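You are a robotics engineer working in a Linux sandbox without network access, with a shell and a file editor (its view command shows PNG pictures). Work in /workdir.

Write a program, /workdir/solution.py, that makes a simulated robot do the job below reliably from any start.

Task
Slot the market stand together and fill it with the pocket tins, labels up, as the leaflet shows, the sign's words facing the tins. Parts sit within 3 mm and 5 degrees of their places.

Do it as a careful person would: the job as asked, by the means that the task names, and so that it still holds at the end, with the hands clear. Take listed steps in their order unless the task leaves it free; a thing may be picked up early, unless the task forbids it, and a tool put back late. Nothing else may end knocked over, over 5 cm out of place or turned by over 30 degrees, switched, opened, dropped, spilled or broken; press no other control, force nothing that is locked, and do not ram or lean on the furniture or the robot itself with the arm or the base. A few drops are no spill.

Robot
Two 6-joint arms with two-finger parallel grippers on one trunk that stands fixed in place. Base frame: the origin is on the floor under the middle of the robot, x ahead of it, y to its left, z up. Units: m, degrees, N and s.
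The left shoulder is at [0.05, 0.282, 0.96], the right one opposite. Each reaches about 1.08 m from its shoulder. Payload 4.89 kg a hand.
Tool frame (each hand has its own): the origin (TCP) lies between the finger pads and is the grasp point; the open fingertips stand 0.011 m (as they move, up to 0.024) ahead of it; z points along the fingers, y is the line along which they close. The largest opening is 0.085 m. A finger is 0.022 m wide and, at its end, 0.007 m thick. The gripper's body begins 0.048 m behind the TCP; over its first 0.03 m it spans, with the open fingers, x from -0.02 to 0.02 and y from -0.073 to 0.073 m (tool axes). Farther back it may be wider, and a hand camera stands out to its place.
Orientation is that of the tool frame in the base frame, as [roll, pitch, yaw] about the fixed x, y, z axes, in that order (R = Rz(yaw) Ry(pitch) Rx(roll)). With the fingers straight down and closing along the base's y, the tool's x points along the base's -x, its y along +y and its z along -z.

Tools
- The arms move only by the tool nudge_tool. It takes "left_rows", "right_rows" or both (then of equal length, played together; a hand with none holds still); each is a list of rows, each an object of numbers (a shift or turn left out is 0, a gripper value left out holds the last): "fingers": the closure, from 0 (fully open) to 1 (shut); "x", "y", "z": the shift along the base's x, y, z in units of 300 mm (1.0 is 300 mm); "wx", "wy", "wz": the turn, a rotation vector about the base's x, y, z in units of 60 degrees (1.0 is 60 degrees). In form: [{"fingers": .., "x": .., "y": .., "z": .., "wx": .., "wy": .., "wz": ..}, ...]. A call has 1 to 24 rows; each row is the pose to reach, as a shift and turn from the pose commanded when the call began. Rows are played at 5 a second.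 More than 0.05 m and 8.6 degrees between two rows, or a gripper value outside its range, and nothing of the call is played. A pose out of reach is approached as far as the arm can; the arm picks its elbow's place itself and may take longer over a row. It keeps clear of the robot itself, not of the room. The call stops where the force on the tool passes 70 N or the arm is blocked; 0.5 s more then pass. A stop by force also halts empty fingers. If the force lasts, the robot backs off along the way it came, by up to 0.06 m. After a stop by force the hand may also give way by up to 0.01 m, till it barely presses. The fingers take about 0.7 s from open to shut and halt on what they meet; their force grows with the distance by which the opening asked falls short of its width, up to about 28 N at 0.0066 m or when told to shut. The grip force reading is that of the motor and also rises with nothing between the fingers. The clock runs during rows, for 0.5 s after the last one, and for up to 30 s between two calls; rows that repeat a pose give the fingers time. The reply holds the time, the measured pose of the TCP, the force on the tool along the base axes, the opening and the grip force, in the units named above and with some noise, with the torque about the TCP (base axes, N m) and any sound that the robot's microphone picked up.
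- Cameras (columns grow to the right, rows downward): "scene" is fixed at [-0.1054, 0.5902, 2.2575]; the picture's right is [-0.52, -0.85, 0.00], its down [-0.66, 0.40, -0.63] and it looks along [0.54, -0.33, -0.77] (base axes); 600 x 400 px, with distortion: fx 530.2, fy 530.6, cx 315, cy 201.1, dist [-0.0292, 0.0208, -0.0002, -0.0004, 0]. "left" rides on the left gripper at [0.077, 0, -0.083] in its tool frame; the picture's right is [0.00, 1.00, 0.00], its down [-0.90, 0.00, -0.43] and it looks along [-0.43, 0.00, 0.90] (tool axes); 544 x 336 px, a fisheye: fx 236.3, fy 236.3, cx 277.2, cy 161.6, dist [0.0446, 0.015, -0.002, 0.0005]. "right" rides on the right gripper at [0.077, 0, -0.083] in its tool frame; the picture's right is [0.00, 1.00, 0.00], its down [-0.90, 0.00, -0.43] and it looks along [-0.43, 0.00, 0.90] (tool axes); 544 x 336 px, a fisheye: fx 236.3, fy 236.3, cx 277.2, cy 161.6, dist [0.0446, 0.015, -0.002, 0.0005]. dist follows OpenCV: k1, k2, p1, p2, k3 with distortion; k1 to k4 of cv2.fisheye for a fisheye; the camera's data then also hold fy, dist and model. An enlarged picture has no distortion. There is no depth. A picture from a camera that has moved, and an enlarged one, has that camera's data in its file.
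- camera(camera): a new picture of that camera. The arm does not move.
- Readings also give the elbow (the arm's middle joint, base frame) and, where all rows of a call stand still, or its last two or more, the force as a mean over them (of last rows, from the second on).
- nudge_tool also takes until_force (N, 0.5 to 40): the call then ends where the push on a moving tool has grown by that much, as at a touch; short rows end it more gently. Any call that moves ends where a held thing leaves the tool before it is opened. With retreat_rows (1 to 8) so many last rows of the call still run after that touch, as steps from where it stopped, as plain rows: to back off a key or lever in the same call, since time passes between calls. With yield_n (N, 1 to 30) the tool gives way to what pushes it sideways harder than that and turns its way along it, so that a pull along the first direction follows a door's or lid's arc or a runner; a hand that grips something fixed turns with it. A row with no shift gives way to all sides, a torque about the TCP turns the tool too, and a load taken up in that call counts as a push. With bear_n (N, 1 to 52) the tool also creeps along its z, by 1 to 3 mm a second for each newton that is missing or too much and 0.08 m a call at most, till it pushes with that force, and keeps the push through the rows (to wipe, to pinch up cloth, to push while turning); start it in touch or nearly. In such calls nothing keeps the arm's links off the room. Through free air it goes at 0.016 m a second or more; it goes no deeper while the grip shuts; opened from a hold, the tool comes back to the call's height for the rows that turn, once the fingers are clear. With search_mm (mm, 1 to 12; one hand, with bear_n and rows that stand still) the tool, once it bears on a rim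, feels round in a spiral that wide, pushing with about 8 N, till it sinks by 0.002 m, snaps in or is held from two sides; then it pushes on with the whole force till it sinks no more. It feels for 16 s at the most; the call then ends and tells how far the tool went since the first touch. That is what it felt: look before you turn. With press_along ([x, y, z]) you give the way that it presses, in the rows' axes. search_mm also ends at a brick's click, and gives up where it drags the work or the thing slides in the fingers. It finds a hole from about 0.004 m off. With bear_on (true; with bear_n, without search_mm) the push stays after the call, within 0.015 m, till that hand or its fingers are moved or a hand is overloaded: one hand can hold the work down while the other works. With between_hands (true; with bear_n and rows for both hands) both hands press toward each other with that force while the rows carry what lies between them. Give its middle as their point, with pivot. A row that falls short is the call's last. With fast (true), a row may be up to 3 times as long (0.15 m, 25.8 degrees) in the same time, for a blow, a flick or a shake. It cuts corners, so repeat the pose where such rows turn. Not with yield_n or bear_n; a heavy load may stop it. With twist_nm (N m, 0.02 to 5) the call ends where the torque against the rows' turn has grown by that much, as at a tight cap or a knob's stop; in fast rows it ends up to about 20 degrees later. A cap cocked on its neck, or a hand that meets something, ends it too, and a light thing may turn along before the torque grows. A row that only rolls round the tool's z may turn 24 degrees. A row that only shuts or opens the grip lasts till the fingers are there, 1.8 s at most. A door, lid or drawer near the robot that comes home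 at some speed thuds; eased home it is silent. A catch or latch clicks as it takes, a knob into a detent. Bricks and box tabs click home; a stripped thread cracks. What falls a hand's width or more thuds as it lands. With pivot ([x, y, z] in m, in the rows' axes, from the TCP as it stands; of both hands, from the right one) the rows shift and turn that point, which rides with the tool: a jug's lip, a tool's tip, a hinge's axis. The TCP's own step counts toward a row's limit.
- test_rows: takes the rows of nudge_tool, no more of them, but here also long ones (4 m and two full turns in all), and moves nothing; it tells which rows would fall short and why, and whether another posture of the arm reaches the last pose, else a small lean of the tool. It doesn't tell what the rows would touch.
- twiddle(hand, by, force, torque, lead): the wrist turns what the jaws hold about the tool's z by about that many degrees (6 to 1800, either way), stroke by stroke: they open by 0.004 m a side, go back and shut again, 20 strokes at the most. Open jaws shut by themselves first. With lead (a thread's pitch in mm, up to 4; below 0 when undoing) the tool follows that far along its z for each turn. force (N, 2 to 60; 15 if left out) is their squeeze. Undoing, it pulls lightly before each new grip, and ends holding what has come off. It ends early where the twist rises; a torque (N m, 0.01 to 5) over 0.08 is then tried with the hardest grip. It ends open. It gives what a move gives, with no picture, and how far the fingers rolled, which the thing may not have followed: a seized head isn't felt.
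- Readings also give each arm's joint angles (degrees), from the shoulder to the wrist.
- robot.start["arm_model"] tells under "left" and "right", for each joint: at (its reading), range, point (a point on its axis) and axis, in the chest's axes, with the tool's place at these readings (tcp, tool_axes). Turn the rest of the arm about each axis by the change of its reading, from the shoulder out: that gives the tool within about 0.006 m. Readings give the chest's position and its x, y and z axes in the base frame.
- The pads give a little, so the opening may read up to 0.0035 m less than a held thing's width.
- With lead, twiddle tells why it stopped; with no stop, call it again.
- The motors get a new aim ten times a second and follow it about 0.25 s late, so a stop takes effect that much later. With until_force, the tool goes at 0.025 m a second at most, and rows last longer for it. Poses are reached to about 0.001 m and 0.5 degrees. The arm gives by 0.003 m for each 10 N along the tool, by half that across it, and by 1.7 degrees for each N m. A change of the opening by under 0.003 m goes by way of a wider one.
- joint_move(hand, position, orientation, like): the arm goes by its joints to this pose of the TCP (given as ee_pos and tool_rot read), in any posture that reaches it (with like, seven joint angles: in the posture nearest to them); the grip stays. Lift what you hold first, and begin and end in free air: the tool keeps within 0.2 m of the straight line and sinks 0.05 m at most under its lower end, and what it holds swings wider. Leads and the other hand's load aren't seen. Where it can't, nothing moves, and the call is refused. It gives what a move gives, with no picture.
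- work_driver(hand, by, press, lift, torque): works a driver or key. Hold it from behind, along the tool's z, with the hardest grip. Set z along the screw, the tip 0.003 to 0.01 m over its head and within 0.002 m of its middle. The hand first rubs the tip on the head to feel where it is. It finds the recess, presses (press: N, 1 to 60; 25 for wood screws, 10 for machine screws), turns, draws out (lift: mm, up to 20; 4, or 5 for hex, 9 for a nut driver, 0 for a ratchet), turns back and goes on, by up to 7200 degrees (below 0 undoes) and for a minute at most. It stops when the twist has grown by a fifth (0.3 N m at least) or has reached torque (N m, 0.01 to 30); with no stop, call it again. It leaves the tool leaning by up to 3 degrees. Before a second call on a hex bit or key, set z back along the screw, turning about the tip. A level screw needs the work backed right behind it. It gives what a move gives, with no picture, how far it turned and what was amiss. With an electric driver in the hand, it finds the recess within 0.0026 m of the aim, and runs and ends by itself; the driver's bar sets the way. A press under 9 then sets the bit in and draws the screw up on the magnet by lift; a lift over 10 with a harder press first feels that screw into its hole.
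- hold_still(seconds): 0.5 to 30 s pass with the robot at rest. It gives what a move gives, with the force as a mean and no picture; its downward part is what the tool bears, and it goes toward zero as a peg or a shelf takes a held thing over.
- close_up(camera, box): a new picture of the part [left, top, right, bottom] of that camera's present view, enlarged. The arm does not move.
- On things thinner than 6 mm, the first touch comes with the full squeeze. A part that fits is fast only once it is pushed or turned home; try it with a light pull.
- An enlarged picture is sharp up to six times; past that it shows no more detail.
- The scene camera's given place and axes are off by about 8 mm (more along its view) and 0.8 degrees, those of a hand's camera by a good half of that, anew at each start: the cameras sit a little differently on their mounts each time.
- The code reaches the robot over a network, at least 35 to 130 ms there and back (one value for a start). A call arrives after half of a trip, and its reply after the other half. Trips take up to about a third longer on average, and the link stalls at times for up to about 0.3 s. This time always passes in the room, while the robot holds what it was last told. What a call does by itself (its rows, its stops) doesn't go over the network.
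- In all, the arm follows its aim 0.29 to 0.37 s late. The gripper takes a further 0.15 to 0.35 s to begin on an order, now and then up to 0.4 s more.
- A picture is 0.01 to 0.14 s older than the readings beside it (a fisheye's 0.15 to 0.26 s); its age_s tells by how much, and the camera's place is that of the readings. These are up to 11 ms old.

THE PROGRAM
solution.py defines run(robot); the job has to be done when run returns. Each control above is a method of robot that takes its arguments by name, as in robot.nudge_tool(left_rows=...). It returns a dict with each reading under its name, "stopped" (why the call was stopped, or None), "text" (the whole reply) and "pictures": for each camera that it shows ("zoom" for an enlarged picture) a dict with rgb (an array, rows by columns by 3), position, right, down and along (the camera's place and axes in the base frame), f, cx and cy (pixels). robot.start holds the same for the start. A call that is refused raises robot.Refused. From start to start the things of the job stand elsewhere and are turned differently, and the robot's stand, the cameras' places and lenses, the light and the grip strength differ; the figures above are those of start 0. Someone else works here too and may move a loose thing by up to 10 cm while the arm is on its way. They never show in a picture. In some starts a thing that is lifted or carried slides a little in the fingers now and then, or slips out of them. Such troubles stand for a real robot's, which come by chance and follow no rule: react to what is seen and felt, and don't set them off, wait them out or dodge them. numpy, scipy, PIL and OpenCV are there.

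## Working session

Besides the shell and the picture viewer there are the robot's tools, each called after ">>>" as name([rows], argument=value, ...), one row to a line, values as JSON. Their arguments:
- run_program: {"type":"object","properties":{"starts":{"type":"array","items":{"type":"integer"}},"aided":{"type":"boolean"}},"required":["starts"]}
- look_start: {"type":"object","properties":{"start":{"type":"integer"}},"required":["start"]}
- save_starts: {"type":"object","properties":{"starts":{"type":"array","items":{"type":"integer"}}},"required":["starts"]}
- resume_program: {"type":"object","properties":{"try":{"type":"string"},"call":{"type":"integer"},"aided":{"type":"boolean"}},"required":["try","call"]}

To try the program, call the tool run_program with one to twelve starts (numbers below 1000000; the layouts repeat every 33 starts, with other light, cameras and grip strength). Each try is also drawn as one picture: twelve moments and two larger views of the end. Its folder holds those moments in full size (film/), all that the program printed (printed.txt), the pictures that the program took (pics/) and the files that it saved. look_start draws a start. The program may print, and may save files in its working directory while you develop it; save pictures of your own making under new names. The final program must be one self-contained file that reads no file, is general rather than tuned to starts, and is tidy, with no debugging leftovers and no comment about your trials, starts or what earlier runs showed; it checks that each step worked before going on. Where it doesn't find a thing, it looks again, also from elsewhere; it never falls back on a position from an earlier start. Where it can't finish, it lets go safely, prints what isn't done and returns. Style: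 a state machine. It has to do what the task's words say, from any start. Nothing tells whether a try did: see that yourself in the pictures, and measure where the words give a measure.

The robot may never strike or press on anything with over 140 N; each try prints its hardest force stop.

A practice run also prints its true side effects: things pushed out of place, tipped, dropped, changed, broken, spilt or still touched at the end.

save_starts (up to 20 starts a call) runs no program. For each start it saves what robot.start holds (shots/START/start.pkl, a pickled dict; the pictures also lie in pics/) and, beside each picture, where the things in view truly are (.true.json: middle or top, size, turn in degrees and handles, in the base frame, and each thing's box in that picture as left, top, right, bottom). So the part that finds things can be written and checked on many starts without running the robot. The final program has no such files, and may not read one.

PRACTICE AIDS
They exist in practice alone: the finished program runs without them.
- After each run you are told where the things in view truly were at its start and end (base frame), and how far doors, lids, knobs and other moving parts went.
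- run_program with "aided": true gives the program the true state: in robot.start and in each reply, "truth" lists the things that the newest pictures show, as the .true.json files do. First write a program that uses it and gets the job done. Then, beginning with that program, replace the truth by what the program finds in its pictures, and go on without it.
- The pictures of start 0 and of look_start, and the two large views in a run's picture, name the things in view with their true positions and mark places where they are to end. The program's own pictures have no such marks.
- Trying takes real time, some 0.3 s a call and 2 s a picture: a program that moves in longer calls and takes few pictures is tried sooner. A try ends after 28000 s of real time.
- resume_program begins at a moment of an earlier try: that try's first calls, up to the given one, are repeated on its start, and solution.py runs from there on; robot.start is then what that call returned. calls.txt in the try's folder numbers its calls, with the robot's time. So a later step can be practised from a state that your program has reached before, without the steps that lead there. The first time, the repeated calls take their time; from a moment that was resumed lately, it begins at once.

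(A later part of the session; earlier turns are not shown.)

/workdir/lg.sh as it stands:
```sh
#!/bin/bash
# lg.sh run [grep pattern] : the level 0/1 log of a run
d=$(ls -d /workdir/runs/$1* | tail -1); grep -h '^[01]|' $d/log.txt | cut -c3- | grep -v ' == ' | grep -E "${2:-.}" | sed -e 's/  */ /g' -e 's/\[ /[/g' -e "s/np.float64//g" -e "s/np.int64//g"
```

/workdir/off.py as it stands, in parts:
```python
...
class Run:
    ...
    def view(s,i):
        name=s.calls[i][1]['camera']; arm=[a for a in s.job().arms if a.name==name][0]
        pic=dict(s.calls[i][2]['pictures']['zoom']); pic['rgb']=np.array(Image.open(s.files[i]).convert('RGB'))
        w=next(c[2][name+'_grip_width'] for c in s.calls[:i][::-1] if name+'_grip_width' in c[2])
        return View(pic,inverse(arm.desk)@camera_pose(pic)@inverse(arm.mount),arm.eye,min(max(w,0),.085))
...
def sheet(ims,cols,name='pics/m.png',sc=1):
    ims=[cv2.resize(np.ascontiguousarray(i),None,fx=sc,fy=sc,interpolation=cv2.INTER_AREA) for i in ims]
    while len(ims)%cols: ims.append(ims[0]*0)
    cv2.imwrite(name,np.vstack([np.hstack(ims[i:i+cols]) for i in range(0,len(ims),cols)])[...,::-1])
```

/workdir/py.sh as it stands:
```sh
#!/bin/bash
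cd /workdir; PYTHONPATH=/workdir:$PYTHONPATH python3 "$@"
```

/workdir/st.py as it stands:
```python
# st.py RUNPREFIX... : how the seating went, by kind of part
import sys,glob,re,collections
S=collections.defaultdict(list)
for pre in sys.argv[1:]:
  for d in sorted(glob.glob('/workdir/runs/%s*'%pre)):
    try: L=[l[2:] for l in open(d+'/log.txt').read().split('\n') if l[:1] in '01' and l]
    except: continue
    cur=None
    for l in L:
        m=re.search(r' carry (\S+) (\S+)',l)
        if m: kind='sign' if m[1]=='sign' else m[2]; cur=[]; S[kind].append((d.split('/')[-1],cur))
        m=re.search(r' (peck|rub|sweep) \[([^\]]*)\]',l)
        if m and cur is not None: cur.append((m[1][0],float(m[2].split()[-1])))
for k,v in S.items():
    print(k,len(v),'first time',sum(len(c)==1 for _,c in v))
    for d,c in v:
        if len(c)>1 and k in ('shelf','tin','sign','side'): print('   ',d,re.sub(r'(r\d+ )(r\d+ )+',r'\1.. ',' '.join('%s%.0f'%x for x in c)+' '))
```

>>> run_program(starts=[112,113,114,115,116,117,118,119,120,121,122,123])

```text
start 112: the program ran to its end; ended at 634 s after 310 calls; force stops 0; side effects: none; picture: runs/021_start112/film.png
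truly, at the start (base frame, m): stand plinth middle [0.838, 0.002, 0.751], turned -90.0 degrees; stepped side middle [0.837, -0.368, 0.825], turned -90.0 degrees; stepped side middle [0.837, -0.42, 0.825], turned -90.0 degrees; tin shelf middle [0.804, 0.394, 0.762], turned 6.0 degrees; calendula pocket tin middle [0.772, -0.246, 0.758], turned 93.0 degrees; calendula pocket tin middle [0.714, -0.263, 0.758], turned -91.0 degrees; calendula pocket tin middle [0.913, -0.19, 0.758], turned -16.0 degrees; tin shelf middle [0.811, 0.317, 0.762], turned 6.0 degrees; comfrey pocket tin middle [0.727, -0.168, 0.758], turned -49.0 degrees; comfrey pocket tin middle [0.686, -0.368, 0.755], turned -169.0 degrees; comfrey pocket tin middle [0.652, -0.257, 0.749], turned 93.0 degrees; tin shelf middle [0.819, 0.239, 0.762], turned 6.0 degrees; lavender pocket tin middle [0.664, -0.034, 0.749], turned -27.0 degrees; lavender pocket tin middle [0.651, -0.141, 0.749], turned 60.0 degrees; lavender pocket tin middle [0.826, -0.167, 0.758], turned 160.0 degrees; green sign middle [0.826, 0.169, 0.78], turned 6.0 degrees
truly, at the end (base frame, m): stand plinth middle [0.838, 0.002, 0.751], turned -90.0 degrees; stepped side middle [0.845, 0.1, 0.824], turned -90.0 degrees; stepped side middle [0.844, -0.096, 0.824], turned -90.0 degrees; tin shelf middle [0.773, 0.001, 0.787], turned -90.0 degrees; calendula pocket tin middle [0.774, 0.0, 0.797], turned -132.0 degrees; calendula pocket tin middle [0.773, 0.06, 0.797], turned -76.0 degrees; calendula pocket tin middle [0.772, -0.059, 0.797], turned -31.0 degrees; tin shelf middle [0.831, 0.002, 0.817], turned -90.0 degrees; comfrey pocket tin middle [0.83, -0.059, 0.827], turned -49.0 degrees; comfrey pocket tin middle [0.832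, 0.002, 0.827], turned -170.0 degrees; comfrey pocket tin middle [0.831, 0.062, 0.827], turned 109.0 degrees; tin shelf middle [0.889, 0.001, 0.847], turned -90.0 degrees; lavender pocket tin middle [0.888, 0.0, 0.857], turned -13.0 degrees; lavender pocket tin middle [0.888, 0.06, 0.857], turned 59.0 degrees; lavender pocket tin middle [0.889, -0.06, 0.857], turned 130.0 degrees; green sign middle [0.931, 0.001, 0.899], turned -90.0 degrees
The stand is assembled and filled.
310 634s cpu 69 s

start 113: the program ran to its end; ended at 722 s after 351 calls; force stops 0; side effects: none; picture: runs/021_start113/film.png
truly, at the start (base frame, m): stand plinth middle [0.629, -0.556, 0.751], turned -135.0 degrees; stepped side middle [0.364, -0.824, 0.825], turned -135.0 degrees; stepped side middle [0.327, -0.861, 0.825], turned -135.0 degrees; tin shelf middle [0.894, -0.271, 0.762], turned -44.0 degrees; calendula pocket tin middle [0.445, -0.738, 0.758], turned -135.0 degrees; calendula pocket tin middle [0.279, -0.691, 0.754], turned 10.0 degrees; calendula pocket tin middle [0.474, -0.688, 0.758], turned -55.0 degrees; tin shelf middle [0.841, -0.328, 0.762], turned -44.0 degrees; comfrey pocket tin middle [0.31, -0.61, 0.749], turned -151.0 degrees; comfrey pocket tin middle [0.384, -0.538, 0.749], turned 170.0 degrees; comfrey pocket tin middle [0.501, -0.794, 0.758], turned 39.0 degrees; tin shelf middle [0.787, -0.384, 0.762], turned -44.0 degrees; lavender pocket tin middle [0.445, -0.613, 0.758], turned 177.0 degrees; lavender pocket tin middle [0.379, -0.649, 0.758], turned 131.0 degrees; lavender pocket tin middle [0.459, -0.837, 0.758], turned 139.0 degrees; green sign middle [0.738, -0.435, 0.78], turned -44.0 degrees
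truly, at the end (base frame, m): stand plinth middle [0.629, -0.556, 0.751], turned -135.0 degrees; stepped side middle [0.704, -0.492, 0.824], turned -135.0 degrees; stepped side middle [0.565, -0.63, 0.824], turned -135.0 degrees; tin shelf middle [0.584, -0.51, 0.787], turned 45.0 degrees; calendula pocket tin middle [0.541, -0.552, 0.797], turned -75.0 degrees; calendula pocket tin middle [0.626, -0.468, 0.797], turned -152.0 degrees; calendula pocket tin middle [0.584, -0.51, 0.797], turned -40.0 degrees; tin shelf middle [0.625, -0.551, 0.817], turned 45.0 degrees; comfrey pocket tin middle [0.668, -0.509, 0.827], turned 14.0 degrees; comfrey pocket tin middle [0.624, -0.55, 0.827], turned -56.0 degrees; comfrey pocket tin middle [0.582, -0.593, 0.827], turned 69.0 degrees; tin shelf middle [0.666, -0.592, 0.847], turned 45.0 degrees; lavender pocket tin middle [0.667, -0.593, 0.857], turned 161.0 degrees; lavender pocket tin middle [0.709, -0.55, 0.857], turned 101.0 degrees; lavender pocket tin middle [0.625, -0.634, 0.857], turned 139.0 degrees; green sign middle [0.696, -0.622, 0.899], turned -135.0 degrees
The stand is assembled and filled.
351 722s cpu 84 s

start 114: the program ran to its end; ended at 903 s after 459 calls; force stops 0; side effects: none; picture: runs/021_start114/film.png
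truly, at the start (base frame, m): stand plinth middle [0.888, -0.048, 0.751], turned -90.0 degrees; stepped side middle [0.887, -0.418, 0.825], turned -90.0 degrees; stepped side middle [0.887, -0.47, 0.825], turned -90.0 degrees; tin shelf middle [0.867, 0.357, 0.762], turned 8.0 degrees; calendula pocket tin middle [0.79, -0.229, 0.758], turned -51.0 degrees; calendula pocket tin middle [0.719, -0.165, 0.749], turned 175.0 degrees; calendula pocket tin middle [0.87, -0.284, 0.758], turned -152.0 degrees; tin shelf middle [0.878, 0.28, 0.762], turned 8.0 degrees; comfrey pocket tin middle [0.712, -0.263, 0.749], turned -109.0 degrees; comfrey pocket tin middle [0.883, -0.36, 0.758], turned 47.0 degrees; comfrey pocket tin middle [0.72, -0.349, 0.749], turned 106.0 degrees; tin shelf middle [0.89, 0.203, 0.762], turned 8.0 degrees; lavender pocket tin middle [0.718, -0.05, 0.749], turned 132.0 degrees; lavender pocket tin middle [0.783, -0.31, 0.758], turned -93.0 degrees; lavender pocket tin middle [0.963, -0.36, 0.758], turned -176.0 degrees; green sign middle [0.9, 0.134, 0.78], turned 8.0 degrees
truly, at the end (base frame, m): stand plinth middle [0.888, -0.048, 0.751], turned -90.0 degrees; stepped side middle [0.895, 0.05, 0.824], turned -90.0 degrees; stepped side middle [0.896, -0.147, 0.824], turned -90.0 degrees; tin shelf middle [0.824, -0.048, 0.787], turned -90.0 degrees; calendula pocket tin middle [0.823, -0.047, 0.797], turned -66.0 degrees; calendula pocket tin middle [0.824, 0.012, 0.797], turned -170.0 degrees; calendula pocket tin middle [0.824, -0.107, 0.797], turned -151.0 degrees; tin shelf middle [0.883, -0.048, 0.817], turned -90.0 degrees; comfrey pocket tin middle [0.883, 0.012, 0.827], turned -94.0 degrees; comfrey pocket tin middle [0.883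, -0.107, 0.827], turned 76.0 degrees; comfrey pocket tin middle [0.882, -0.049, 0.827], turned 121.0 degrees; tin shelf middle [0.94, -0.048, 0.847], turned 90.0 degrees; lavender pocket tin middle [0.94, -0.048, 0.857], turned 146.0 degrees; lavender pocket tin middle [0.94, -0.108, 0.857], turned -93.0 degrees; lavender pocket tin middle [0.94, 0.012, 0.857], turned -131.0 degrees; green sign middle [0.983, -0.046, 0.905], turned -90.0 degrees
Not done: sign
459 903s cpu 83 s

start 115: the program ran to its end; ended at 657 s after 318 calls; force stops 0; side effects: none; picture: runs/021_start115/film.png
truly, at the start (base frame, m): stand plinth middle [0.838, -0.048, 0.751], turned -90.0 degrees; stepped side middle [0.837, -0.418, 0.825], turned -90.0 degrees; stepped side middle [0.837, -0.47, 0.825], turned -90.0 degrees; tin shelf middle [0.818, 0.361, 0.762], turned 4.0 degrees; calendula pocket tin middle [0.797, -0.199, 0.756], turned 79.0 degrees; calendula pocket tin middle [1.007, -0.357, 0.749], turned -177.0 degrees; calendula pocket tin middle [0.77, -0.279, 0.758], turned -119.0 degrees; tin shelf middle [0.823, 0.283, 0.762], turned 4.0 degrees; comfrey pocket tin middle [0.655, -0.038, 0.749], turned -8.0 degrees; comfrey pocket tin middle [0.674, -0.141, 0.749], turned -123.0 degrees; comfrey pocket tin middle [0.913, -0.3, 0.758], turned 84.0 degrees; tin shelf middle [0.828, 0.205, 0.762], turned 4.0 degrees; lavender pocket tin middle [0.664, -0.247, 0.749], turned -63.0 degrees; lavender pocket tin middle [0.668, -0.384, 0.749], turned 2.0 degrees; lavender pocket tin middle [0.913, -0.36, 0.758], turned -176.0 degrees; green sign middle [0.832, 0.136, 0.78], turned 4.0 degrees
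truly, at the end (base frame, m): stand plinth middle [0.838, -0.048, 0.751], turned -90.0 degrees; stepped side middle [0.846, 0.05, 0.824], turned -90.0 degrees; stepped side middle [0.845, -0.147, 0.824], turned -90.0 degrees; tin shelf middle [0.775, -0.048, 0.787], turned -90.0 degrees; calendula pocket tin middle [0.776, -0.049, 0.797], turned 19.0 degrees; calendula pocket tin middle [0.775, -0.109, 0.797], turned -162.0 degrees; calendula pocket tin middle [0.775, 0.011, 0.797], turned -120.0 degrees; tin shelf middle [0.833, -0.048, 0.817], turned -90.0 degrees; comfrey pocket tin middle [0.833, -0.049, 0.827], turned -8.0 degrees; comfrey pocket tin middle [0.832, 0.011, 0.827], turned -138.0 degrees; comfrey pocket tin middle [0.833, -0.109, 0.827], turned 80.0 degrees; tin shelf middle [0.891, -0.048, 0.847], turned -90.0 degrees; lavender pocket tin middle [0.892, 0.011, 0.857], turned -51.0 degrees; lavender pocket tin middle [0.891, -0.049, 0.857], turned 32.0 degrees; lavender pocket tin middle [0.89, -0.109, 0.857], turned -176.0 degrees; green sign middle [0.933, -0.048, 0.899], turned -90.0 degrees
The stand is assembled and filled.
318 657s cpu 77 s

start 116: the program ran to its end; ended at 745 s after 362 calls; force stops 0; side effects: none; picture: runs/021_start116/film.png
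truly, at the start (base frame, m): stand plinth middle [0.665, -0.52, 0.751], turned -135.0 degrees; stepped side middle [0.402, -0.781, 0.825], turned -135.0 degrees; stepped side middle [0.366, -0.818, 0.825], turned -135.0 degrees; tin shelf middle [0.928, -0.21, 0.762], turned -42.0 degrees; calendula pocket tin middle [0.483, -0.695, 0.758], turned -135.0 degrees; calendula pocket tin middle [0.293, -0.625, 0.749], turned 165.0 degrees; calendula pocket tin middle [0.465, -0.576, 0.758], turned 30.0 degrees; tin shelf middle [0.876, -0.268, 0.762], turned -42.0 degrees; comfrey pocket tin middle [0.487, -0.441, 0.749], turned -72.0 degrees; comfrey pocket tin middle [0.356, -0.564, 0.749], turned 101.0 degrees; comfrey pocket tin middle [0.383, -0.686, 0.758], turned -61.0 degrees; tin shelf middle [0.824, -0.326, 0.762], turned -42.0 degrees; lavender pocket tin middle [0.525, -0.653, 0.758], turned 65.0 degrees; lavender pocket tin middle [0.594, -0.363, 0.749], turned -122.0 degrees; lavender pocket tin middle [0.497, -0.794, 0.758], turned 139.0 degrees; green sign middle [0.778, -0.379, 0.78], turned -42.0 degrees
truly, at the end (base frame, m): stand plinth middle [0.667, -0.522, 0.751], turned -135.0 degrees; stepped side middle [0.741, -0.457, 0.824], turned -135.0 degrees; stepped side middle [0.603, -0.596, 0.824], turned -135.0 degrees; tin shelf middle [0.622, -0.477, 0.787], turned 45.0 degrees; calendula pocket tin middle [0.579, -0.52, 0.797], turned -149.0 degrees; calendula pocket tin middle [0.664, -0.436, 0.797], turned -15.0 degrees; calendula pocket tin middle [0.622, -0.479, 0.797], turned 30.0 degrees; tin shelf middle [0.662, -0.518, 0.817], turned 45.0 degrees; comfrey pocket tin middle [0.619, -0.561, 0.827], turned -87.0 degrees; comfrey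 pocket tin middle [0.704, -0.474, 0.827], turned -95.0 degrees; comfrey pocket tin middle [0.663, -0.518, 0.827], turned -31.0 degrees; tin shelf middle [0.704, -0.559, 0.847], turned 45.0 degrees; lavender pocket tin middle [0.66, -0.602, 0.857], turned 52.0 degrees; lavender pocket tin middle [0.746, -0.517, 0.857], turned -137.0 degrees; lavender pocket tin middle [0.703, -0.56, 0.857], turned 170.0 degrees; green sign middle [0.733, -0.588, 0.899], turned -135.0 degrees
The stand is assembled and filled.
362 745s cpu 87 s

start 117: the program ran to its end; ended at 660 s after 315 calls; force stops 0; side effects: none; picture: runs/021_start117/film.png
truly, at the start (base frame, m): stand plinth middle [0.838, 0.002, 0.751], turned -90.0 degrees; stepped side middle [0.837, -0.368, 0.825], turned -90.0 degrees; stepped side middle [0.837, -0.42, 0.825], turned -90.0 degrees; tin shelf middle [0.833, 0.411, 0.762], turned -7.0 degrees; calendula pocket tin middle [0.833, -0.25, 0.758], turned -90.0 degrees; calendula pocket tin middle [0.662, -0.288, 0.749], turned -156.0 degrees; calendula pocket tin middle [0.913, -0.19, 0.758], turned -16.0 degrees; tin shelf middle [0.824, 0.333, 0.762], turned -7.0 degrees; comfrey pocket tin middle [0.664, 0.104, 0.749], turned -67.0 degrees; comfrey pocket tin middle [0.655, -0.385, 0.749], turned 97.0 degrees; comfrey pocket tin middle [0.659, -0.143, 0.749], turned 67.0 degrees; tin shelf middle [0.814, 0.256, 0.762], turned -7.0 degrees; lavender pocket tin middle [0.782, -0.174, 0.758], turned -18.0 degrees; lavender pocket tin middle [0.76, -0.294, 0.758], turned 160.0 degrees; lavender pocket tin middle [0.913, -0.31, 0.758], turned -176.0 degrees; green sign middle [0.806, 0.186, 0.78], turned -7.0 degrees
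truly, at the end (base frame, m): stand plinth middle [0.838, 0.002, 0.751], turned -90.0 degrees; stepped side middle [0.844, 0.1, 0.824], turned -90.0 degrees; stepped side middle [0.844, -0.097, 0.824], turned -90.0 degrees; tin shelf middle [0.773, 0.002, 0.787], turned -90.0 degrees; calendula pocket tin middle [0.772, 0.002, 0.797], turned -105.0 degrees; calendula pocket tin middle [0.772, 0.063, 0.797], turned -141.0 degrees; calendula pocket tin middle [0.772, -0.059, 0.797], turned 3.0 degrees; tin shelf middle [0.831, 0.002, 0.817], turned -90.0 degrees; comfrey pocket tin middle [0.831, -0.058, 0.827], turned -67.0 degrees; comfrey pocket tin middle [0.83, 0.062, 0.827], turned 127.0 degrees; comfrey pocket tin middle [0.832, 0.002, 0.827], turned 14.0 degrees; tin shelf middle [0.889, 0.002, 0.847], turned -90.0 degrees; lavender pocket tin middle [0.888, 0.062, 0.857], turned -3.0 degrees; lavender pocket tin middle [0.89, -0.058, 0.857], turned 115.0 degrees; lavender pocket tin middle [0.888, 0.002, 0.857], turned -127.0 degrees; green sign middle [0.931, 0.002, 0.899], turned -90.0 degrees
The stand is assembled and filled.
315 660s cpu 90 s

start 118: the program ran to its end; ended at 630 s after 302 calls; force stops 0; side effects: none; picture: runs/021_start118/film.png
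truly, at the start (base frame, m): stand plinth middle [0.838, 0.002, 0.751], turned -90.0 degrees; stepped side middle [0.837, -0.368, 0.825], turned -90.0 degrees; stepped side middle [0.837, -0.42, 0.825], turned -90.0 degrees; tin shelf middle [0.808, 0.394, 0.762], turned 4.0 degrees; calendula pocket tin middle [0.783, -0.314, 0.758], turned 178.0 degrees; calendula pocket tin middle [0.691, -0.37, 0.756], turned -28.0 degrees; calendula pocket tin middle [0.913, -0.19, 0.758], turned -16.0 degrees; tin shelf middle [0.813, 0.316, 0.762], turned 4.0 degrees; comfrey pocket tin middle [0.753, -0.19, 0.758], turned 10.0 degrees; comfrey pocket tin middle [0.67, -0.154, 0.749], turned -38.0 degrees; comfrey pocket tin middle [0.913, -0.25, 0.758], turned 84.0 degrees; tin shelf middle [0.818, 0.238, 0.762], turned 4.0 degrees; lavender pocket tin middle [0.817, -0.179, 0.758], turned 79.0 degrees; lavender pocket tin middle [0.673, 0.003, 0.749], turned 147.0 degrees; lavender pocket tin middle [0.652, -0.225, 0.749], turned -32.0 degrees; green sign middle [0.822, 0.168, 0.78], turned 4.0 degrees
truly, at the end (base frame, m): stand plinth middle [0.838, 0.002, 0.751], turned -90.0 degrees; stepped side middle [0.845, 0.1, 0.824], turned -90.0 degrees; stepped side middle [0.844, -0.096, 0.824], turned -90.0 degrees; tin shelf middle [0.774, 0.002, 0.787], turned -91.0 degrees; calendula pocket tin middle [0.773, 0.003, 0.797], turned 180.0 degrees; calendula pocket tin middle [0.774, 0.063, 0.797], turned 5.0 degrees; calendula pocket tin middle [0.773, -0.058, 0.797], turned -31.0 degrees; tin shelf middle [0.832, 0.002, 0.817], turned -90.0 degrees; comfrey pocket tin middle [0.832, 0.002, 0.827], turned 25.0 degrees; comfrey pocket tin middle [0.832, 0.062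, 0.827], turned -38.0 degrees; comfrey pocket tin middle [0.832, -0.058, 0.827], turned 79.0 degrees; tin shelf middle [0.89, 0.001, 0.847], turned -91.0 degrees; lavender pocket tin middle [0.888, -0.06, 0.857], turned 34.0 degrees; lavender pocket tin middle [0.889, 0.001, 0.857], turned 147.0 degrees; lavender pocket tin middle [0.891, 0.062, 0.857], turned -17.0 degrees; green sign middle [0.932, 0.001, 0.899], turned -90.0 degrees
The stand is assembled and filled.
302 630s cpu 76 s

start 119: the program ran to its end; ended at 680 s after 322 calls; force stops 0; side effects: none; picture: runs/021_start119/film.png
truly, at the start (base frame, m): stand plinth middle [0.838, -0.048, 0.751], turned -90.0 degrees; stepped side middle [0.837, -0.418, 0.825], turned -90.0 degrees; stepped side middle [0.837, -0.47, 0.825], turned -90.0 degrees; tin shelf middle [0.82, 0.348, 0.762], turned 3.0 degrees; calendula pocket tin middle [0.833, -0.3, 0.758], turned -90.0 degrees; calendula pocket tin middle [0.649, -0.329, 0.749], turned 176.0 degrees; calendula pocket tin middle [0.913, -0.24, 0.758], turned -16.0 degrees; tin shelf middle [0.825, 0.27, 0.762], turned 3.0 degrees; comfrey pocket tin middle [0.658, 0.029, 0.749], turned 117.0 degrees; comfrey pocket tin middle [0.648, -0.162, 0.749], turned 179.0 degrees; comfrey pocket tin middle [0.913, -0.3, 0.758], turned 84.0 degrees; tin shelf middle [0.829, 0.192, 0.762], turned 3.0 degrees; lavender pocket tin middle [0.817, -0.218, 0.758], turned 61.0 degrees; lavender pocket tin middle [0.653, -0.235, 0.749], turned -135.0 degrees; lavender pocket tin middle [0.742, -0.322, 0.758], turned 121.0 degrees; green sign middle [0.832, 0.122, 0.78], turned 3.0 degrees
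truly, at the end (base frame, m): stand plinth middle [0.838, -0.048, 0.751], turned -90.0 degrees; stepped side middle [0.845, 0.049, 0.824], turned -90.0 degrees; stepped side middle [0.844, -0.147, 0.824], turned -90.0 degrees; tin shelf middle [0.773, -0.049, 0.787], turned -90.0 degrees; calendula pocket tin middle [0.773, -0.049, 0.797], turned -105.0 degrees; calendula pocket tin middle [0.772, 0.01, 0.797], turned -170.0 degrees; calendula pocket tin middle [0.773, -0.109, 0.797], turned -47.0 degrees; tin shelf middle [0.831, -0.049, 0.817], turned -90.0 degrees; comfrey pocket tin middle [0.832, -0.049, 0.827], turned 86.0 degrees; comfrey pocket tin middle [0.831, 0.01, 0.827], turned 180.0 degrees; comfrey pocket tin middle [0.83, -0.109, 0.827], turned 84.0 degrees; tin shelf middle [0.889, -0.049, 0.847], turned -90.0 degrees; lavender pocket tin middle [0.889, -0.108, 0.857], turned -29.0 degrees; lavender pocket tin middle [0.888, 0.01, 0.857], turned -121.0 degrees; lavender pocket tin middle [0.889, -0.051, 0.857], turned 151.0 degrees; green sign middle [0.932, -0.049, 0.899], turned -90.0 degrees
The stand is assembled and filled.
322 680s cpu 84 s

start 120: the program ran to its end; ended at 695 s after 334 calls; force stops 0; side effects: none; picture: runs/021_start120/film.png
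truly, at the start (base frame, m): stand plinth middle [0.838, -0.048, 0.751], turned -90.0 degrees; stepped side middle [0.837, -0.418, 0.825], turned -90.0 degrees; stepped side middle [0.837, -0.47, 0.825], turned -90.0 degrees; tin shelf middle [0.82, 0.34, 0.762], turned -4.0 degrees; calendula pocket tin middle [0.825, -0.273, 0.758], turned -168.0 degrees; calendula pocket tin middle [0.646, -0.085, 0.749], turned -37.0 degrees; calendula pocket tin middle [0.913, -0.24, 0.758], turned -16.0 degrees; tin shelf middle [0.814, 0.262, 0.762], turned -4.0 degrees; comfrey pocket tin middle [0.677, -0.169, 0.749], turned -9.0 degrees; comfrey pocket tin middle [0.643, -0.328, 0.749], turned -25.0 degrees; comfrey pocket tin middle [0.913, -0.3, 0.758], turned 84.0 degrees; tin shelf middle [0.809, 0.184, 0.762], turned -4.0 degrees; lavender pocket tin middle [1.014, -0.32, 0.749], turned 35.0 degrees; lavender pocket tin middle [0.745, -0.211, 0.758], turned -172.0 degrees; lavender pocket tin middle [0.747, -0.292, 0.758], turned 57.0 degrees; green sign middle [0.804, 0.114, 0.78], turned -4.0 degrees
truly, at the end (base frame, m): stand plinth middle [0.838, -0.048, 0.751], turned -90.0 degrees; stepped side middle [0.845, 0.05, 0.824], turned -90.0 degrees; stepped side middle [0.844, -0.146, 0.824], turned -90.0 degrees; tin shelf middle [0.773, -0.048, 0.787], turned -90.0 degrees; calendula pocket tin middle [0.774, -0.049, 0.797], turned -153.0 degrees; calendula pocket tin middle [0.773, 0.012, 0.797], turned -52.0 degrees; calendula pocket tin middle [0.774, -0.108, 0.797], turned -4.0 degrees; tin shelf middle [0.831, -0.048, 0.817], turned -90.0 degrees; comfrey pocket tin middle [0.831, -0.048, 0.827], turned -9.0 degrees; comfrey pocket tin middle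 [0.831, 0.011, 0.827], turned -10.0 degrees; comfrey pocket tin middle [0.831, -0.109, 0.827], turned 99.0 degrees; tin shelf middle [0.889, -0.048, 0.847], turned -90.0 degrees; lavender pocket tin middle [0.889, -0.108, 0.857], turned 50.0 degrees; lavender pocket tin middle [0.889, 0.011, 0.857], turned 158.0 degrees; lavender pocket tin middle [0.889, -0.048, 0.857], turned 72.0 degrees; green sign middle [0.932, -0.048, 0.899], turned -90.0 degrees
The stand is assembled and filled.
334 695s cpu 86 s

start 121: the program ran to its end; ended at 670 s after 330 calls; force stops 0; side effects: none; picture: runs/021_start121/film.png
truly, at the start (base frame, m): stand plinth middle [0.838, 0.002, 0.751], turned -90.0 degrees; stepped side middle [0.837, -0.368, 0.825], turned -90.0 degrees; stepped side middle [0.837, -0.42, 0.825], turned -90.0 degrees; tin shelf middle [0.828, 0.41, 0.762], turned 4.0 degrees; calendula pocket tin middle [0.655, -0.3, 0.749], turned 90.0 degrees; calendula pocket tin middle [0.841, -0.475, 0.749], turned 40.0 degrees; calendula pocket tin middle [0.913, -0.19, 0.758], turned -16.0 degrees; tin shelf middle [0.834, 0.332, 0.762], turned 4.0 degrees; comfrey pocket tin middle [0.662, -0.209, 0.749], turned -70.0 degrees; comfrey pocket tin middle [0.65, -0.135, 0.749], turned 31.0 degrees; comfrey pocket tin middle [0.913, -0.25, 0.758], turned 84.0 degrees; tin shelf middle [0.839, 0.254, 0.762], turned 4.0 degrees; lavender pocket tin middle [0.654, 0.049, 0.749], turned -123.0 degrees; lavender pocket tin middle [0.747, -0.181, 0.758], turned 2.0 degrees; lavender pocket tin middle [0.759, -0.313, 0.758], turned -100.0 degrees; green sign middle [0.844, 0.184, 0.78], turned 4.0 degrees
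truly, at the end (base frame, m): stand plinth middle [0.838, 0.002, 0.751], turned -90.0 degrees; stepped side middle [0.846, 0.1, 0.824], turned -90.0 degrees; stepped side middle [0.844, -0.096, 0.824], turned -90.0 degrees; tin shelf middle [0.774, 0.002, 0.787], turned -91.0 degrees; calendula pocket tin middle [0.774, 0.061, 0.797], turned 106.0 degrees; calendula pocket tin middle [0.774, 0.002, 0.797], turned 114.0 degrees; calendula pocket tin middle [0.773, -0.058, 0.797], turned -61.0 degrees; tin shelf middle [0.832, 0.001, 0.817], turned -90.0 degrees; comfrey pocket tin middle [0.833, 0.062, 0.827], turned -54.0 degrees; comfrey pocket tin middle [0.833, 0.002, 0.827], turned 31.0 degrees; comfrey pocket tin middle [0.832, -0.059, 0.827], turned 99.0 degrees; tin shelf middle [0.89, 0.001, 0.847], turned -90.0 degrees; lavender pocket tin middle [0.891, 0.061, 0.857], turned -93.0 degrees; lavender pocket tin middle [0.889, -0.058, 0.857], turned -12.0 degrees; lavender pocket tin middle [0.89, 0.0, 0.857], turned -70.0 degrees; green sign middle [0.932, 0.002, 0.899], turned -91.0 degrees
The stand is assembled and filled.
330 670s cpu 78 s

start 122: the program ran to its end; ended at 667 s after 309 calls; force stops 0; side effects: none; picture: runs/021_start122/film.png
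truly, at the start (base frame, m): stand plinth middle [0.838, 0.002, 0.751], turned -90.0 degrees; stepped side middle [0.837, -0.368, 0.825], turned -90.0 degrees; stepped side middle [0.837, -0.42, 0.825], turned -90.0 degrees; tin shelf middle [0.822, 0.408, 0.762], turned -5.0 degrees; calendula pocket tin middle [0.736, -0.165, 0.758], turned -24.0 degrees; calendula pocket tin middle [0.644, -0.185, 0.749], turned 4.0 degrees; calendula pocket tin middle [0.666, -0.019, 0.749], turned 128.0 degrees; tin shelf middle [0.816, 0.33, 0.762], turned -5.0 degrees; comfrey pocket tin middle [0.739, -0.298, 0.758], turned 111.0 degrees; comfrey pocket tin middle [0.744, -0.507, 0.749], turned -175.0 degrees; comfrey pocket tin middle [0.913, -0.25, 0.758], turned 84.0 degrees; tin shelf middle [0.809, 0.253, 0.762], turned -5.0 degrees; lavender pocket tin middle [0.817, -0.231, 0.758], turned 159.0 degrees; lavender pocket tin middle [0.653, -0.358, 0.749], turned 21.0 degrees; lavender pocket tin middle [0.913, -0.31, 0.758], turned -176.0 degrees; green sign middle [0.803, 0.183, 0.78], turned -5.0 degrees
truly, at the end (base frame, m): stand plinth middle [0.838, 0.002, 0.751], turned -90.0 degrees; stepped side middle [0.844, 0.1, 0.824], turned -90.0 degrees; stepped side middle [0.844, -0.096, 0.824], turned -90.0 degrees; tin shelf middle [0.773, 0.002, 0.787], turned -90.0 degrees; calendula pocket tin middle [0.772, -0.058, 0.797], turned -39.0 degrees; calendula pocket tin middle [0.773, 0.002, 0.797], turned 20.0 degrees; calendula pocket tin middle [0.773, 0.061, 0.797], turned 129.0 degrees; tin shelf middle [0.831, 0.002, 0.817], turned -90.0 degrees; comfrey pocket tin middle [0.83, 0.064, 0.827], turned 126.0 degrees; comfrey pocket tin middle [0.83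, 0.002, 0.827], turned -70.0 degrees; comfrey pocket tin middle [0.83, -0.059, 0.827], turned 39.0 degrees; tin shelf middle [0.889, 0.001, 0.847], turned -90.0 degrees; lavender pocket tin middle [0.887, 0.001, 0.857], turned 174.0 degrees; lavender pocket tin middle [0.888, 0.062, 0.857], turned 51.0 degrees; lavender pocket tin middle [0.888, -0.059, 0.857], turned -176.0 degrees; green sign middle [0.932, 0.003, 0.899], turned -90.0 degrees
Not done: middle shelf
309 667s cpu 82 s

start 123: the program ran to its end; ended at 905 s after 446 calls; force stops 0; side effects: none; picture: runs/021_start123/film.png
truly, at the start (base frame, m): stand plinth middle [0.888, 0.002, 0.751], turned -90.0 degrees; stepped side middle [0.887, -0.368, 0.825], turned -90.0 degrees; stepped side middle [0.887, -0.42, 0.825], turned -90.0 degrees; tin shelf middle [0.854, 0.4, 0.762], turned 6.0 degrees; calendula pocket tin middle [0.883, -0.25, 0.758], turned -90.0 degrees; calendula pocket tin middle [0.702, -0.374, 0.749], turned 78.0 degrees; calendula pocket tin middle [0.963, -0.19, 0.758], turned -16.0 degrees; tin shelf middle [0.862, 0.323, 0.762], turned 6.0 degrees; comfrey pocket tin middle [0.85, -0.179, 0.758], turned -89.0 degrees; comfrey pocket tin middle [0.805, -0.27, 0.758], turned 50.0 degrees; comfrey pocket tin middle [0.963, -0.25, 0.758], turned 84.0 degrees; tin shelf middle [0.871, 0.245, 0.762], turned 6.0 degrees; lavender pocket tin middle [0.741, -0.216, 0.756], turned 90.0 degrees; lavender pocket tin middle [0.693, -0.142, 0.749], turned -51.0 degrees; lavender pocket tin middle [0.963, -0.31, 0.758], turned -176.0 degrees; green sign middle [0.879, 0.176, 0.78], turned 6.0 degrees
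truly, at the end (base frame, m): stand plinth middle [0.888, 0.001, 0.751], turned -90.0 degrees; stepped side middle [0.896, 0.099, 0.824], turned -90.0 degrees; stepped side middle [0.895, -0.097, 0.824], turned -90.0 degrees; tin shelf middle [0.824, 0.001, 0.787], turned -90.0 degrees; calendula pocket tin middle [0.825, 0.001, 0.797], turned -135.0 degrees; calendula pocket tin middle [0.824, 0.06, 0.797], turned 108.0 degrees; calendula pocket tin middle [0.823, -0.059, 0.797], turned -1.0 degrees; tin shelf middle [0.883, 0.001, 0.817], turned -91.0 degrees; comfrey pocket tin middle [0.882, 0.061, 0.827], turned -74.0 degrees; comfrey pocket tin middle [0.883, 0.0, 0.827], turned 65.0 degrees; comfrey pocket tin middle [0.883, -0.06, 0.827], turned 69.0 degrees; tin shelf middle [0.94, 0.001, 0.847], turned -90.0 degrees; lavender pocket tin middle [0.941, 0.001, 0.857], turned 145.0 degrees; lavender pocket tin middle [0.941, 0.06, 0.857], turned -51.0 degrees; lavender pocket tin middle [0.94, -0.059, 0.857], turned -161.0 degrees; green sign middle [0.983, 0.002, 0.899], turned -90.0 degrees
The stand is assembled and filled.
446 905s cpu 101 s
```

```bash
cd /workdir; cp solution.py keep_021.py; python3 sm.py 021 | cut -c1-175; sed -i "s/kind='sign' if m\[1\]=='sign' else m\[2\]/kind='sign' if m[1]=='sign' else 'tin' if 'tin' in l else m[2]/" st.py; python3 st.py 021 | cut -c1-260
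```

```text
021_start112 pecks 113111111111111 {'ALIGN': 16} 310 634s cpu 69 s
     92 198s in hand [ 0.2 -0.1 0.2] [-0.1 -3. -0.3] [95.] 137
021_start113 pecks 24111111111111(11) {'ALIGN': 19} 351 722s cpu 84 s
     39 98s in hand [ 1.8 0.3 -1.1] [-0. -2.7 0.1] [91. 75.] 265
021_start114 pecks 111111111111115 {'SEARCH': 7, 'CHOOSE': 23, 'REVIEW': 0} 459 903s cpu 83 s
     318 672s sign cost inf False
     338 706s sign cost inf False
     358 738s sign cost inf False
     378 769s sign cost inf False
     398 803s sign cost inf False
     418 834s sign cost inf False
     438 866s sign cost inf False
021_start115 pecks 1111111111011115 {'SEARCH': 1, 'RECOVER': 1, 'CHOOSE': 17} 318 657s cpu 77 s
     82 178s in hand [-1.3 -0.4 -6.4] [-0.1 -0.6 -0.4] [97.] 155
     211 435s HALTED stopped in row 10 (right hand): the held thing left the tool; the commanded pose is now the measured one
021_start116 pecks 12111111111111(17) {'SEARCH': 1, 'RECOVER': 1, 'CHOOSE': 17, 'ALIGN': 17} 362 745s cpu 87 s
     31 76s in hand [-2.9 -0.9 -0.3] [ 0.3 -0.1 0.1] [69. 63.] 201
     209 457s in hand [ 2.6 -0. -4.3] [-0. -1. -0.] [98.] 49
     223 486s HALTED stopped in row 7 (right hand): the held thing left the tool; the commanded pose is now the measured one
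     315 659s in hand [ 0. -0. 1.3] [0. 3.7 0.1] [94.] 17
     346 710s in hand [0. 0.1 1.1] [-0.1 3.4 -0. ] [100.] 18
021_start117 pecks 111111151111311 {'ALIGN': 16} 315 660s cpu 90 s
     41 93s in hand [-0.8 -2.9 0. ] [-0.1 0.2 -0. ] [85. 74.] 342
     118 258s in hand [-0.6 -0. -3.8] [ 0. -1.7 0.1] [91.] 158
     167 360s in hand [-0.7 -0.1 -2.6] [ 0. -0.3 -0. ] [57.] 26
     178 377s in hand [-0.4 -0. -3.4] [0. 0.2 0. ] [76.] 35
     301 626s in hand [-2.2 0.1 -3.7] [0.1 0.8 0.2] [96. 93.] 219
021_start118 pecks 111111111111111 {'SEARCH': 1, 'CHOOSE': 17} 302 630s cpu 76 s
021_start119 pecks 341111111111112 {'ALIGN': 17} 322 680s cpu 84 s
     52 124s in hand [ 2.1 0.2 -1.6] [ 0. -3.3 0.2] [96. 76.] 333
021_start120 pecks 121211111111114 {'SEARCH': 1, 'CHOOSE': 17, 'ALIGN': 16} 334 695s cpu 86 s
     63 150s in hand [ 0.1 0.1 -4.8] [-0. -1.7 0.3] [89. 81.] 356
     70 164s in hand [ 2. 0.1 -1.6] [ 0.1 -2.7 0.1] [92. 84.] 367
     333 690s review calendula tin 2 [ 1.9 -0.8 -0.3] [ 0.2 -1. 30. ] [50. 90.] 67 True
021_start121 pecks 111111111111116 {'SEARCH': 1, 'RECOVER': 1, 'CHOOSE': 17} 330 670s cpu 78 s
     64 140s in hand [-0.6 -0.2 3.1] [-0. -0.2 0.3] [85. 91.] 378
     101 216s HALTED stopped in row 7 (left hand): the held thing left the tool; the commanded pose is now the measured one
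021_start122 pecks 112111111111111 {} 309 667s cpu 82 s
     43 104s in hand [ 0.1 -1. -6.5] [-0. -1.4 -0.3] [91. 83.] 363
     85 203s in hand [ 0.6 1.4 -3.9] [-0.1 0.1 -0.5] [96.] 150
     308 662s review middle shelf [-0.7 -2.9 0. ] [ 0.4 -0.5 -0.4] [93. 99.] 348 False
021_start123 pecks 611141111111011106(14) {'SEARCH': 1, 'CHOOSE': 19, 'ALIGN': 22} 446 905s cpu 101 s
     147 314s in hand [ 0.2 -0. 0.4] [ 0. -3.6 -0.1] [93.] 137
     293 597s inspect ('[-139.6 -228.6 -19.5] [-1. 2.3 -0. ]', (0.09), (5))
     413 839s in hand [-4.8 0.3 -7. ] [-0. 4.2 0.2] [81. 93.] 255
side 24 first time 17
    021_start113 p7 p0 
    021_start113 p13 p12 p9 p-0 
    021_start116 p13 p-1 
    021_start119 p14 p10 p1 
    021_start119 p15 p15 p14 p0 
    021_start120 p9 p-0 
    021_start123 p13 p12 p12 p15 p15 p1 
shelf 36 first time 32
    021_start112 p7 p7 p0 
    021_start120 p13 p-0 
    021_start122 p13 p0 
    021_start123 p6 p6 p10 p-1 
tin 110 first time 106
    021_start117 p6 p7 p6 p5 p0 
    021_start117 p6 p8 p3 
sign 13 first time 4
    021_start113 p30 p30 p33 p32 p12 p12 p12 r12 .. p10 r10 .. p12 p12 p0 
    021_start114 p21 p20 p20 r20 .. p19 r19 .. p9 
    021_start115 p11 p11 p11 r11 p11 r11 .. p-1 
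    021_start116 p19 p18 p16 r16 p10 r10 .. p10 r10 .. p10 r10 .. p10 r10 p11 p20 p20 p9 r10 .. p9 r9 p9 r9 .. p9 r9 p9 r9 p8 p-1 
    021_start119 p10 p-1 
    021_start120 p11 p11 p11 r11 .. p-1 
    021_start121 p11 p11 p11 r11 .. p11 r10 p10 r9 p-1 
    021_start123 p28 p21 p16 p18 r18 .. p18 r18 .. p17 r16 .. p17 p16 p17 r17 p17 r17 .. p16 r16 .. p15 r15 p15 r15 .. p7 
0.0 1 first time 1
0.3 1 first time 0
```

```bash
cd /workdir && ./lg.sh 021_start114 | awk '/ sign cost/{p=1} p' | grep -v "sign face\|register\|cost inf" | head -44 | cut -c1-125 | grep -v " rub " ; cat > _v.py <<'E'
from off import *
R=Run('021_start114'); print([i for i in R.files if 305<i<325])
ims=[R.view(i).rgb[::-1,::-1] for i in R.files if 305<i<319]
sheet(ims[-4:],2,sc=0.8)
E
./py.sh _v.py
```

```text
273 570s sign cost 39.1 ('left', '[10.1 182.1 -13.4] [0.2 0.1 8.3]', '[-100. 0. 58.] [-180. 60. -180.]')
276 583s inspect ('[11.1 182.2 -13.3] [0.2 0.1 8.3]', (0.89), (173))
278 592s approach [11.1 182.4 -13.1] [0.3 -0.1 8.4] [89. 88.] 272 [-100. 0. 58.] [-180. 60. -180.]
281 598s grasp None [-0.2 -0.8 0.7] [-0.2 -0.3 -0. ] [0.2 0.2 0.4]
282 600s closed 5.8999999999999995 36.3 [0.2 -0.1 0.8]
283 602s lifted 5.8999999999999995 [0.2 0. -0.1]
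283 602s carry sign 20.7 [0. 3.8 0.3] [8. -0. -0.]
286 610s support [-0.4 0.9 -0. ] [-0.1 0. 0. ] [79.] 97
286 610s support [0.5 0.2 -0. ] [-0. 0. 0.] [74.] 70
288 613s in hand [-1.6 -0.2 0. ] [0.1 0.1 -0.1] [96. 81.] 257
290 620s peck [-0. -0.8 20.9] [-0.4 -0.2 -0.3] [0. -0.2 0.7]
291 622s peck [0.2 -0.9 19.5] [-0.7 0. -0.3] [1. -0.4 -0.4]
293 625s peck [-0.4 -1.9 20. ] [-0.4 -0.1 -0.1] [0. -0.5 0.6]
301 639s peck [-0.5 5.2 19.1] [-0.3 -0. -0. ] [1.6 -0.4 1. ]
308 652s peck [-0.6 11.7 9.3] [-0.7 -0. -0.2] [1.7 -1.2 0.5]
314 664s verify [-0.8 0.4 6.1] [0.2 -3.1 0. ] [80. 88.] 283
316 667s verify [-1.2 0.7 5.5] [-0.3 -3.4 -0.4] [83. 90.] 394
318 672s verify [-0.4 -0.1 6.4] [0. -3.1 -0.1] [76. 92.] 412
459 903s cpu 83 s
[311, 314, 316, 318, 321, 323]
```

View /workdir/pics/m.png

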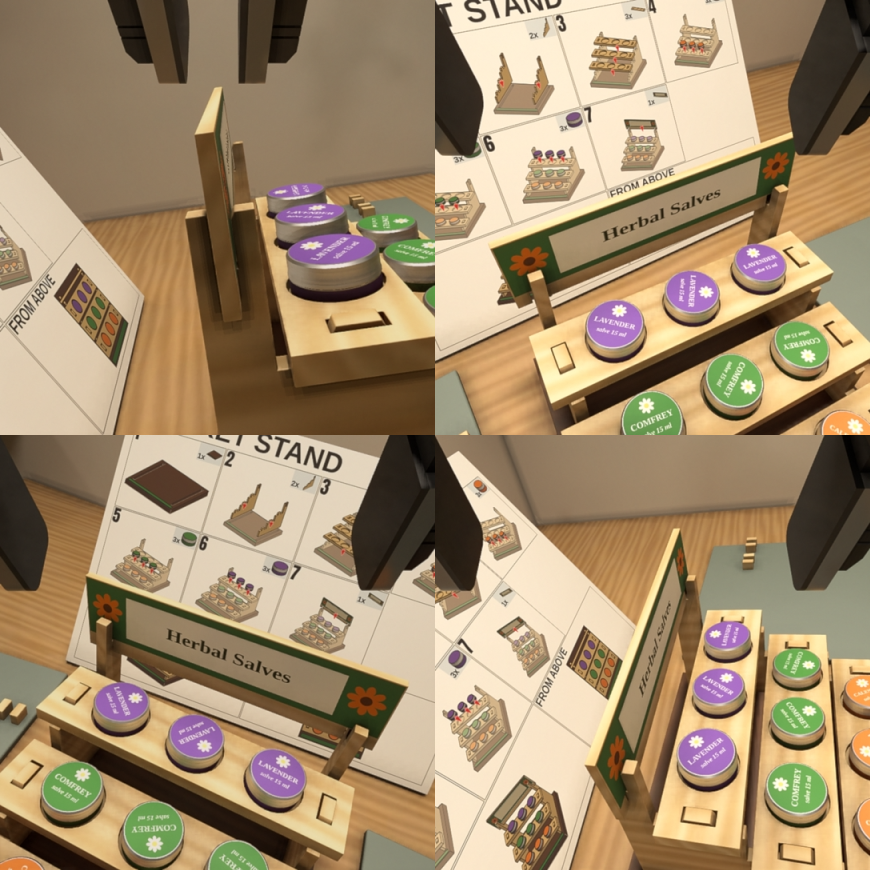

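```bash
cd /workdir && for r in 118 120; do grep -B2 -A3 "== SEARCH" runs/021_start$r/log.txt | grep -v "^2|" | cut -c3-130 | sed 's/  */ /g'; done; echo; ./lg.sh 021_start123 | awk '$1>=204 && $1<=312' | grep -v "support\|closed\|lifted\|carry\| grasp \|approach" | cut -c1-120 | sed -n '1,200p' | grep -n -E "cost|found|inspect|verify|peck" | tail -24; ./lg.sh 021_start123 found | head -20 | grep lavender
```

```text
208 433s == APPROACH
210 437s approach [ 72.6 -253.1 -13.1] [0.6 0.6 0. ] [100. 0.] 55 [-1.8 -0.5 30.9] [-180. 10. -165.]
210 437s == SEARCH
212 439s found tin comfrey [ -21.8 -240.8 -12.3] [1.5 0.2 0. ] 1.00 48
178 374s grasp None [ 0.6 0.2 -0.8] [0.1 0.2 0.1] [-0.5 1. -0.2]
179 376s closed 0.1 22.4 [0.6 0.3 0.6]
181 380s == SEARCH
183 383s found tin calendula [ -7.1 -231.7 -5.9] [-0.3 -3.6 0. ] 1.00 48

8:227 472s verify [-0.3 0.3 0.2] [0. -0.2 30. ] [81.] 39
9:227 472s comfrey tin 2 cost 4.3 ('right', '[-83.1 -272.2 -23.5] [0.3 2. 0. ]', '[-2.8 -0.7 35.4] [-180. 15. -165.]')
10:229 476s inspect ('[-84.7 -272.1 -13.9] [-0.6 0.1 -0. ]', (1.0), (55))
12:241 500s peck [-0.6 -0.9 0.5] [0.2 -0. 0.2] [0.5 0.1 0.4]
13:244 504s verify [0.7 -0.8 -0.1] [0.1 -0.1 30. ] [88.] 42
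14:244 504s comfrey tin 3 cost 6.6 ('right', '[79.5 -251.9 -22. ] [-0.3 1. -0. ]', '[-2.5 -1.4 35.4] [180. 15. -150.]')
15:246 508s inspect ('[73. -252.9 -13.5] [0.2 0.6 -0. ]', (1.0), (55))
17:256 530s peck [-0.1 -0.5 0.8] [-0.1 -0. 0.1] [-0.8 0.3 0.5]
18:259 534s verify [1.8 0. -0.1] [0.2 0. 30. ] [88.] 42
19:259 534s lavender tin 1 cost 2.6 ('right', '[-194.9 -143.7 -21. ] [1.3 -1.8 -0. ]', '[-6.9 -4. 31.6] [180. 35. -150.]')
20:261 538s inspect ('[-195.8 -142.7 -22.5] [-0.1 0.6 0. ]', (1.0), (55))
22:272 561s peck [-1.8 -1.2 1.6] [0.1 -0.1 -0.2] [-0.4 0.3 0.9]
23:275 565s verify [0.3 -1. 0.6] [-0.6 -0.4 30. ] [75.] 36
24:275 565s lavender tin 2 cost 1.9 ('right', '[-152.1 -217.1 -21.3] [0.9 0.5 0. ]', '[-4.8 -1.3 31.9] [-180. 25. -165.]')
25:277 568s inspect ('[-144. -216.1 -16. ] [-0.3 -23.2 0.1]', (0.98), (54))
27:289 590s peck [1.4 -1.2 0.7] [0. 0. 0.] [-0.1 -1. -0.3]
28:291 594s lavender tin 2 cost 2.2 ('right', '[-143.5 -218.8 -13.8] [-7.2 -22.1 16.1]', '[-4.3 -2.5 31.9] [180. 25. -150.]
29:293 597s inspect ('[-139.6 -228.6 -19.5] [-1. 2.3 -0. ]', (0.09), (5))
30:295 599s found tin lavender [-205.8 -283.2 -21. ] [0.4 -0.7 -0. ] 1.00 48
31:295 599s lavender tin 2 cost 1.9 ('right', '[-205.8 -283.2 -21. ] [0.4 -0.7 -0. ]', '[-4.8 -1.3 31.9] [-180. 25. -165.]'
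32:297 604s inspect ('[-205.9 -283.2 -22.5] [-0.1 0.5 0. ]', (1.0), (55))
34:308 627s peck [-1.5 0.5 1.7] [-0. 0. 0.] [-0.2 -0.8 1.5]
35:311 631s verify [0.9 1. 0.4] [-0.1 -0.1 30. ] [100.] 48
36:311 631s lavender tin 3 cost 3.7 ('right', '[72.2 -310.8 -12.4] [3. -2.1 -0.1]', '[-3.9 0. 31.8] [-180. 20. -180.]')
25 65s found tin lavender [-194.9 -143.7 -21. ] [1.3 -1.8 -0. ] 1.00 56
28 72s found tin lavender [-152.1 -217.1 -21.3] [0.9 0.5 0. ] 0.92 44
30 76s found tin lavender [72.2 -310.8 -12.4] [3. -2.1 -0.1] 1.00 56
295 599s found tin lavender [-205.8 -283.2 -21. ] [0.4 -0.7 -0. ] 1.00 48
```

```bash
cd /workdir && ./lg.sh 021_start123 | awk '$1>=275 && $1<=291' | cut -c1-170
```

```text
275 565s verify [0.3 -1. 0.6] [-0.6 -0.4 30. ] [75.] 36
275 565s lavender tin 2 cost 1.9 ('right', '[-152.1 -217.1 -21.3] [0.9 0.5 0. ]', '[-4.8 -1.3 31.9] [-180. 25. -165.]')
277 568s inspect ('[-144. -216.1 -16. ] [-0.3 -23.2 0.1]', (0.98), (54))
279 573s approach [-144.6 -217.7 -14.4] [-1. -23.2 0.1] [98. 100.] 111 [-4.8 -1.3 31.9] [-180. 25. -165.]
282 579s grasp None [0.8 0. 2.1] [0. -0.1 0.1] [0.9 0.5 -0.1]
283 581s closed 40.2 30.1 [-0.4 0.1 -1.1]
284 583s lifted 40.2 [-0.1 -0.1 -0.3]
284 583s carry lavender tin 2 inf [0. 0. 0.] [0. 0. 0.]
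284 583s carry rest 0.0 [0. 0. 0.] [0. 0. 0.]
286 584s in hand [-0.7 -0.1 2. ] [-0.1 -0.4 0. ] [88.] 46
289 590s peck [1.4 -1.2 0.7] [0. 0. 0.] [-0.1 -1. -0.3]
291 594s lavender tin 2 cost 2.2 ('right', '[-143.5 -218.8 -13.8] [-7.2 -22.1 16.1]', '[-4.3 -2.5 31.9] [180. 25. -150.]')
```

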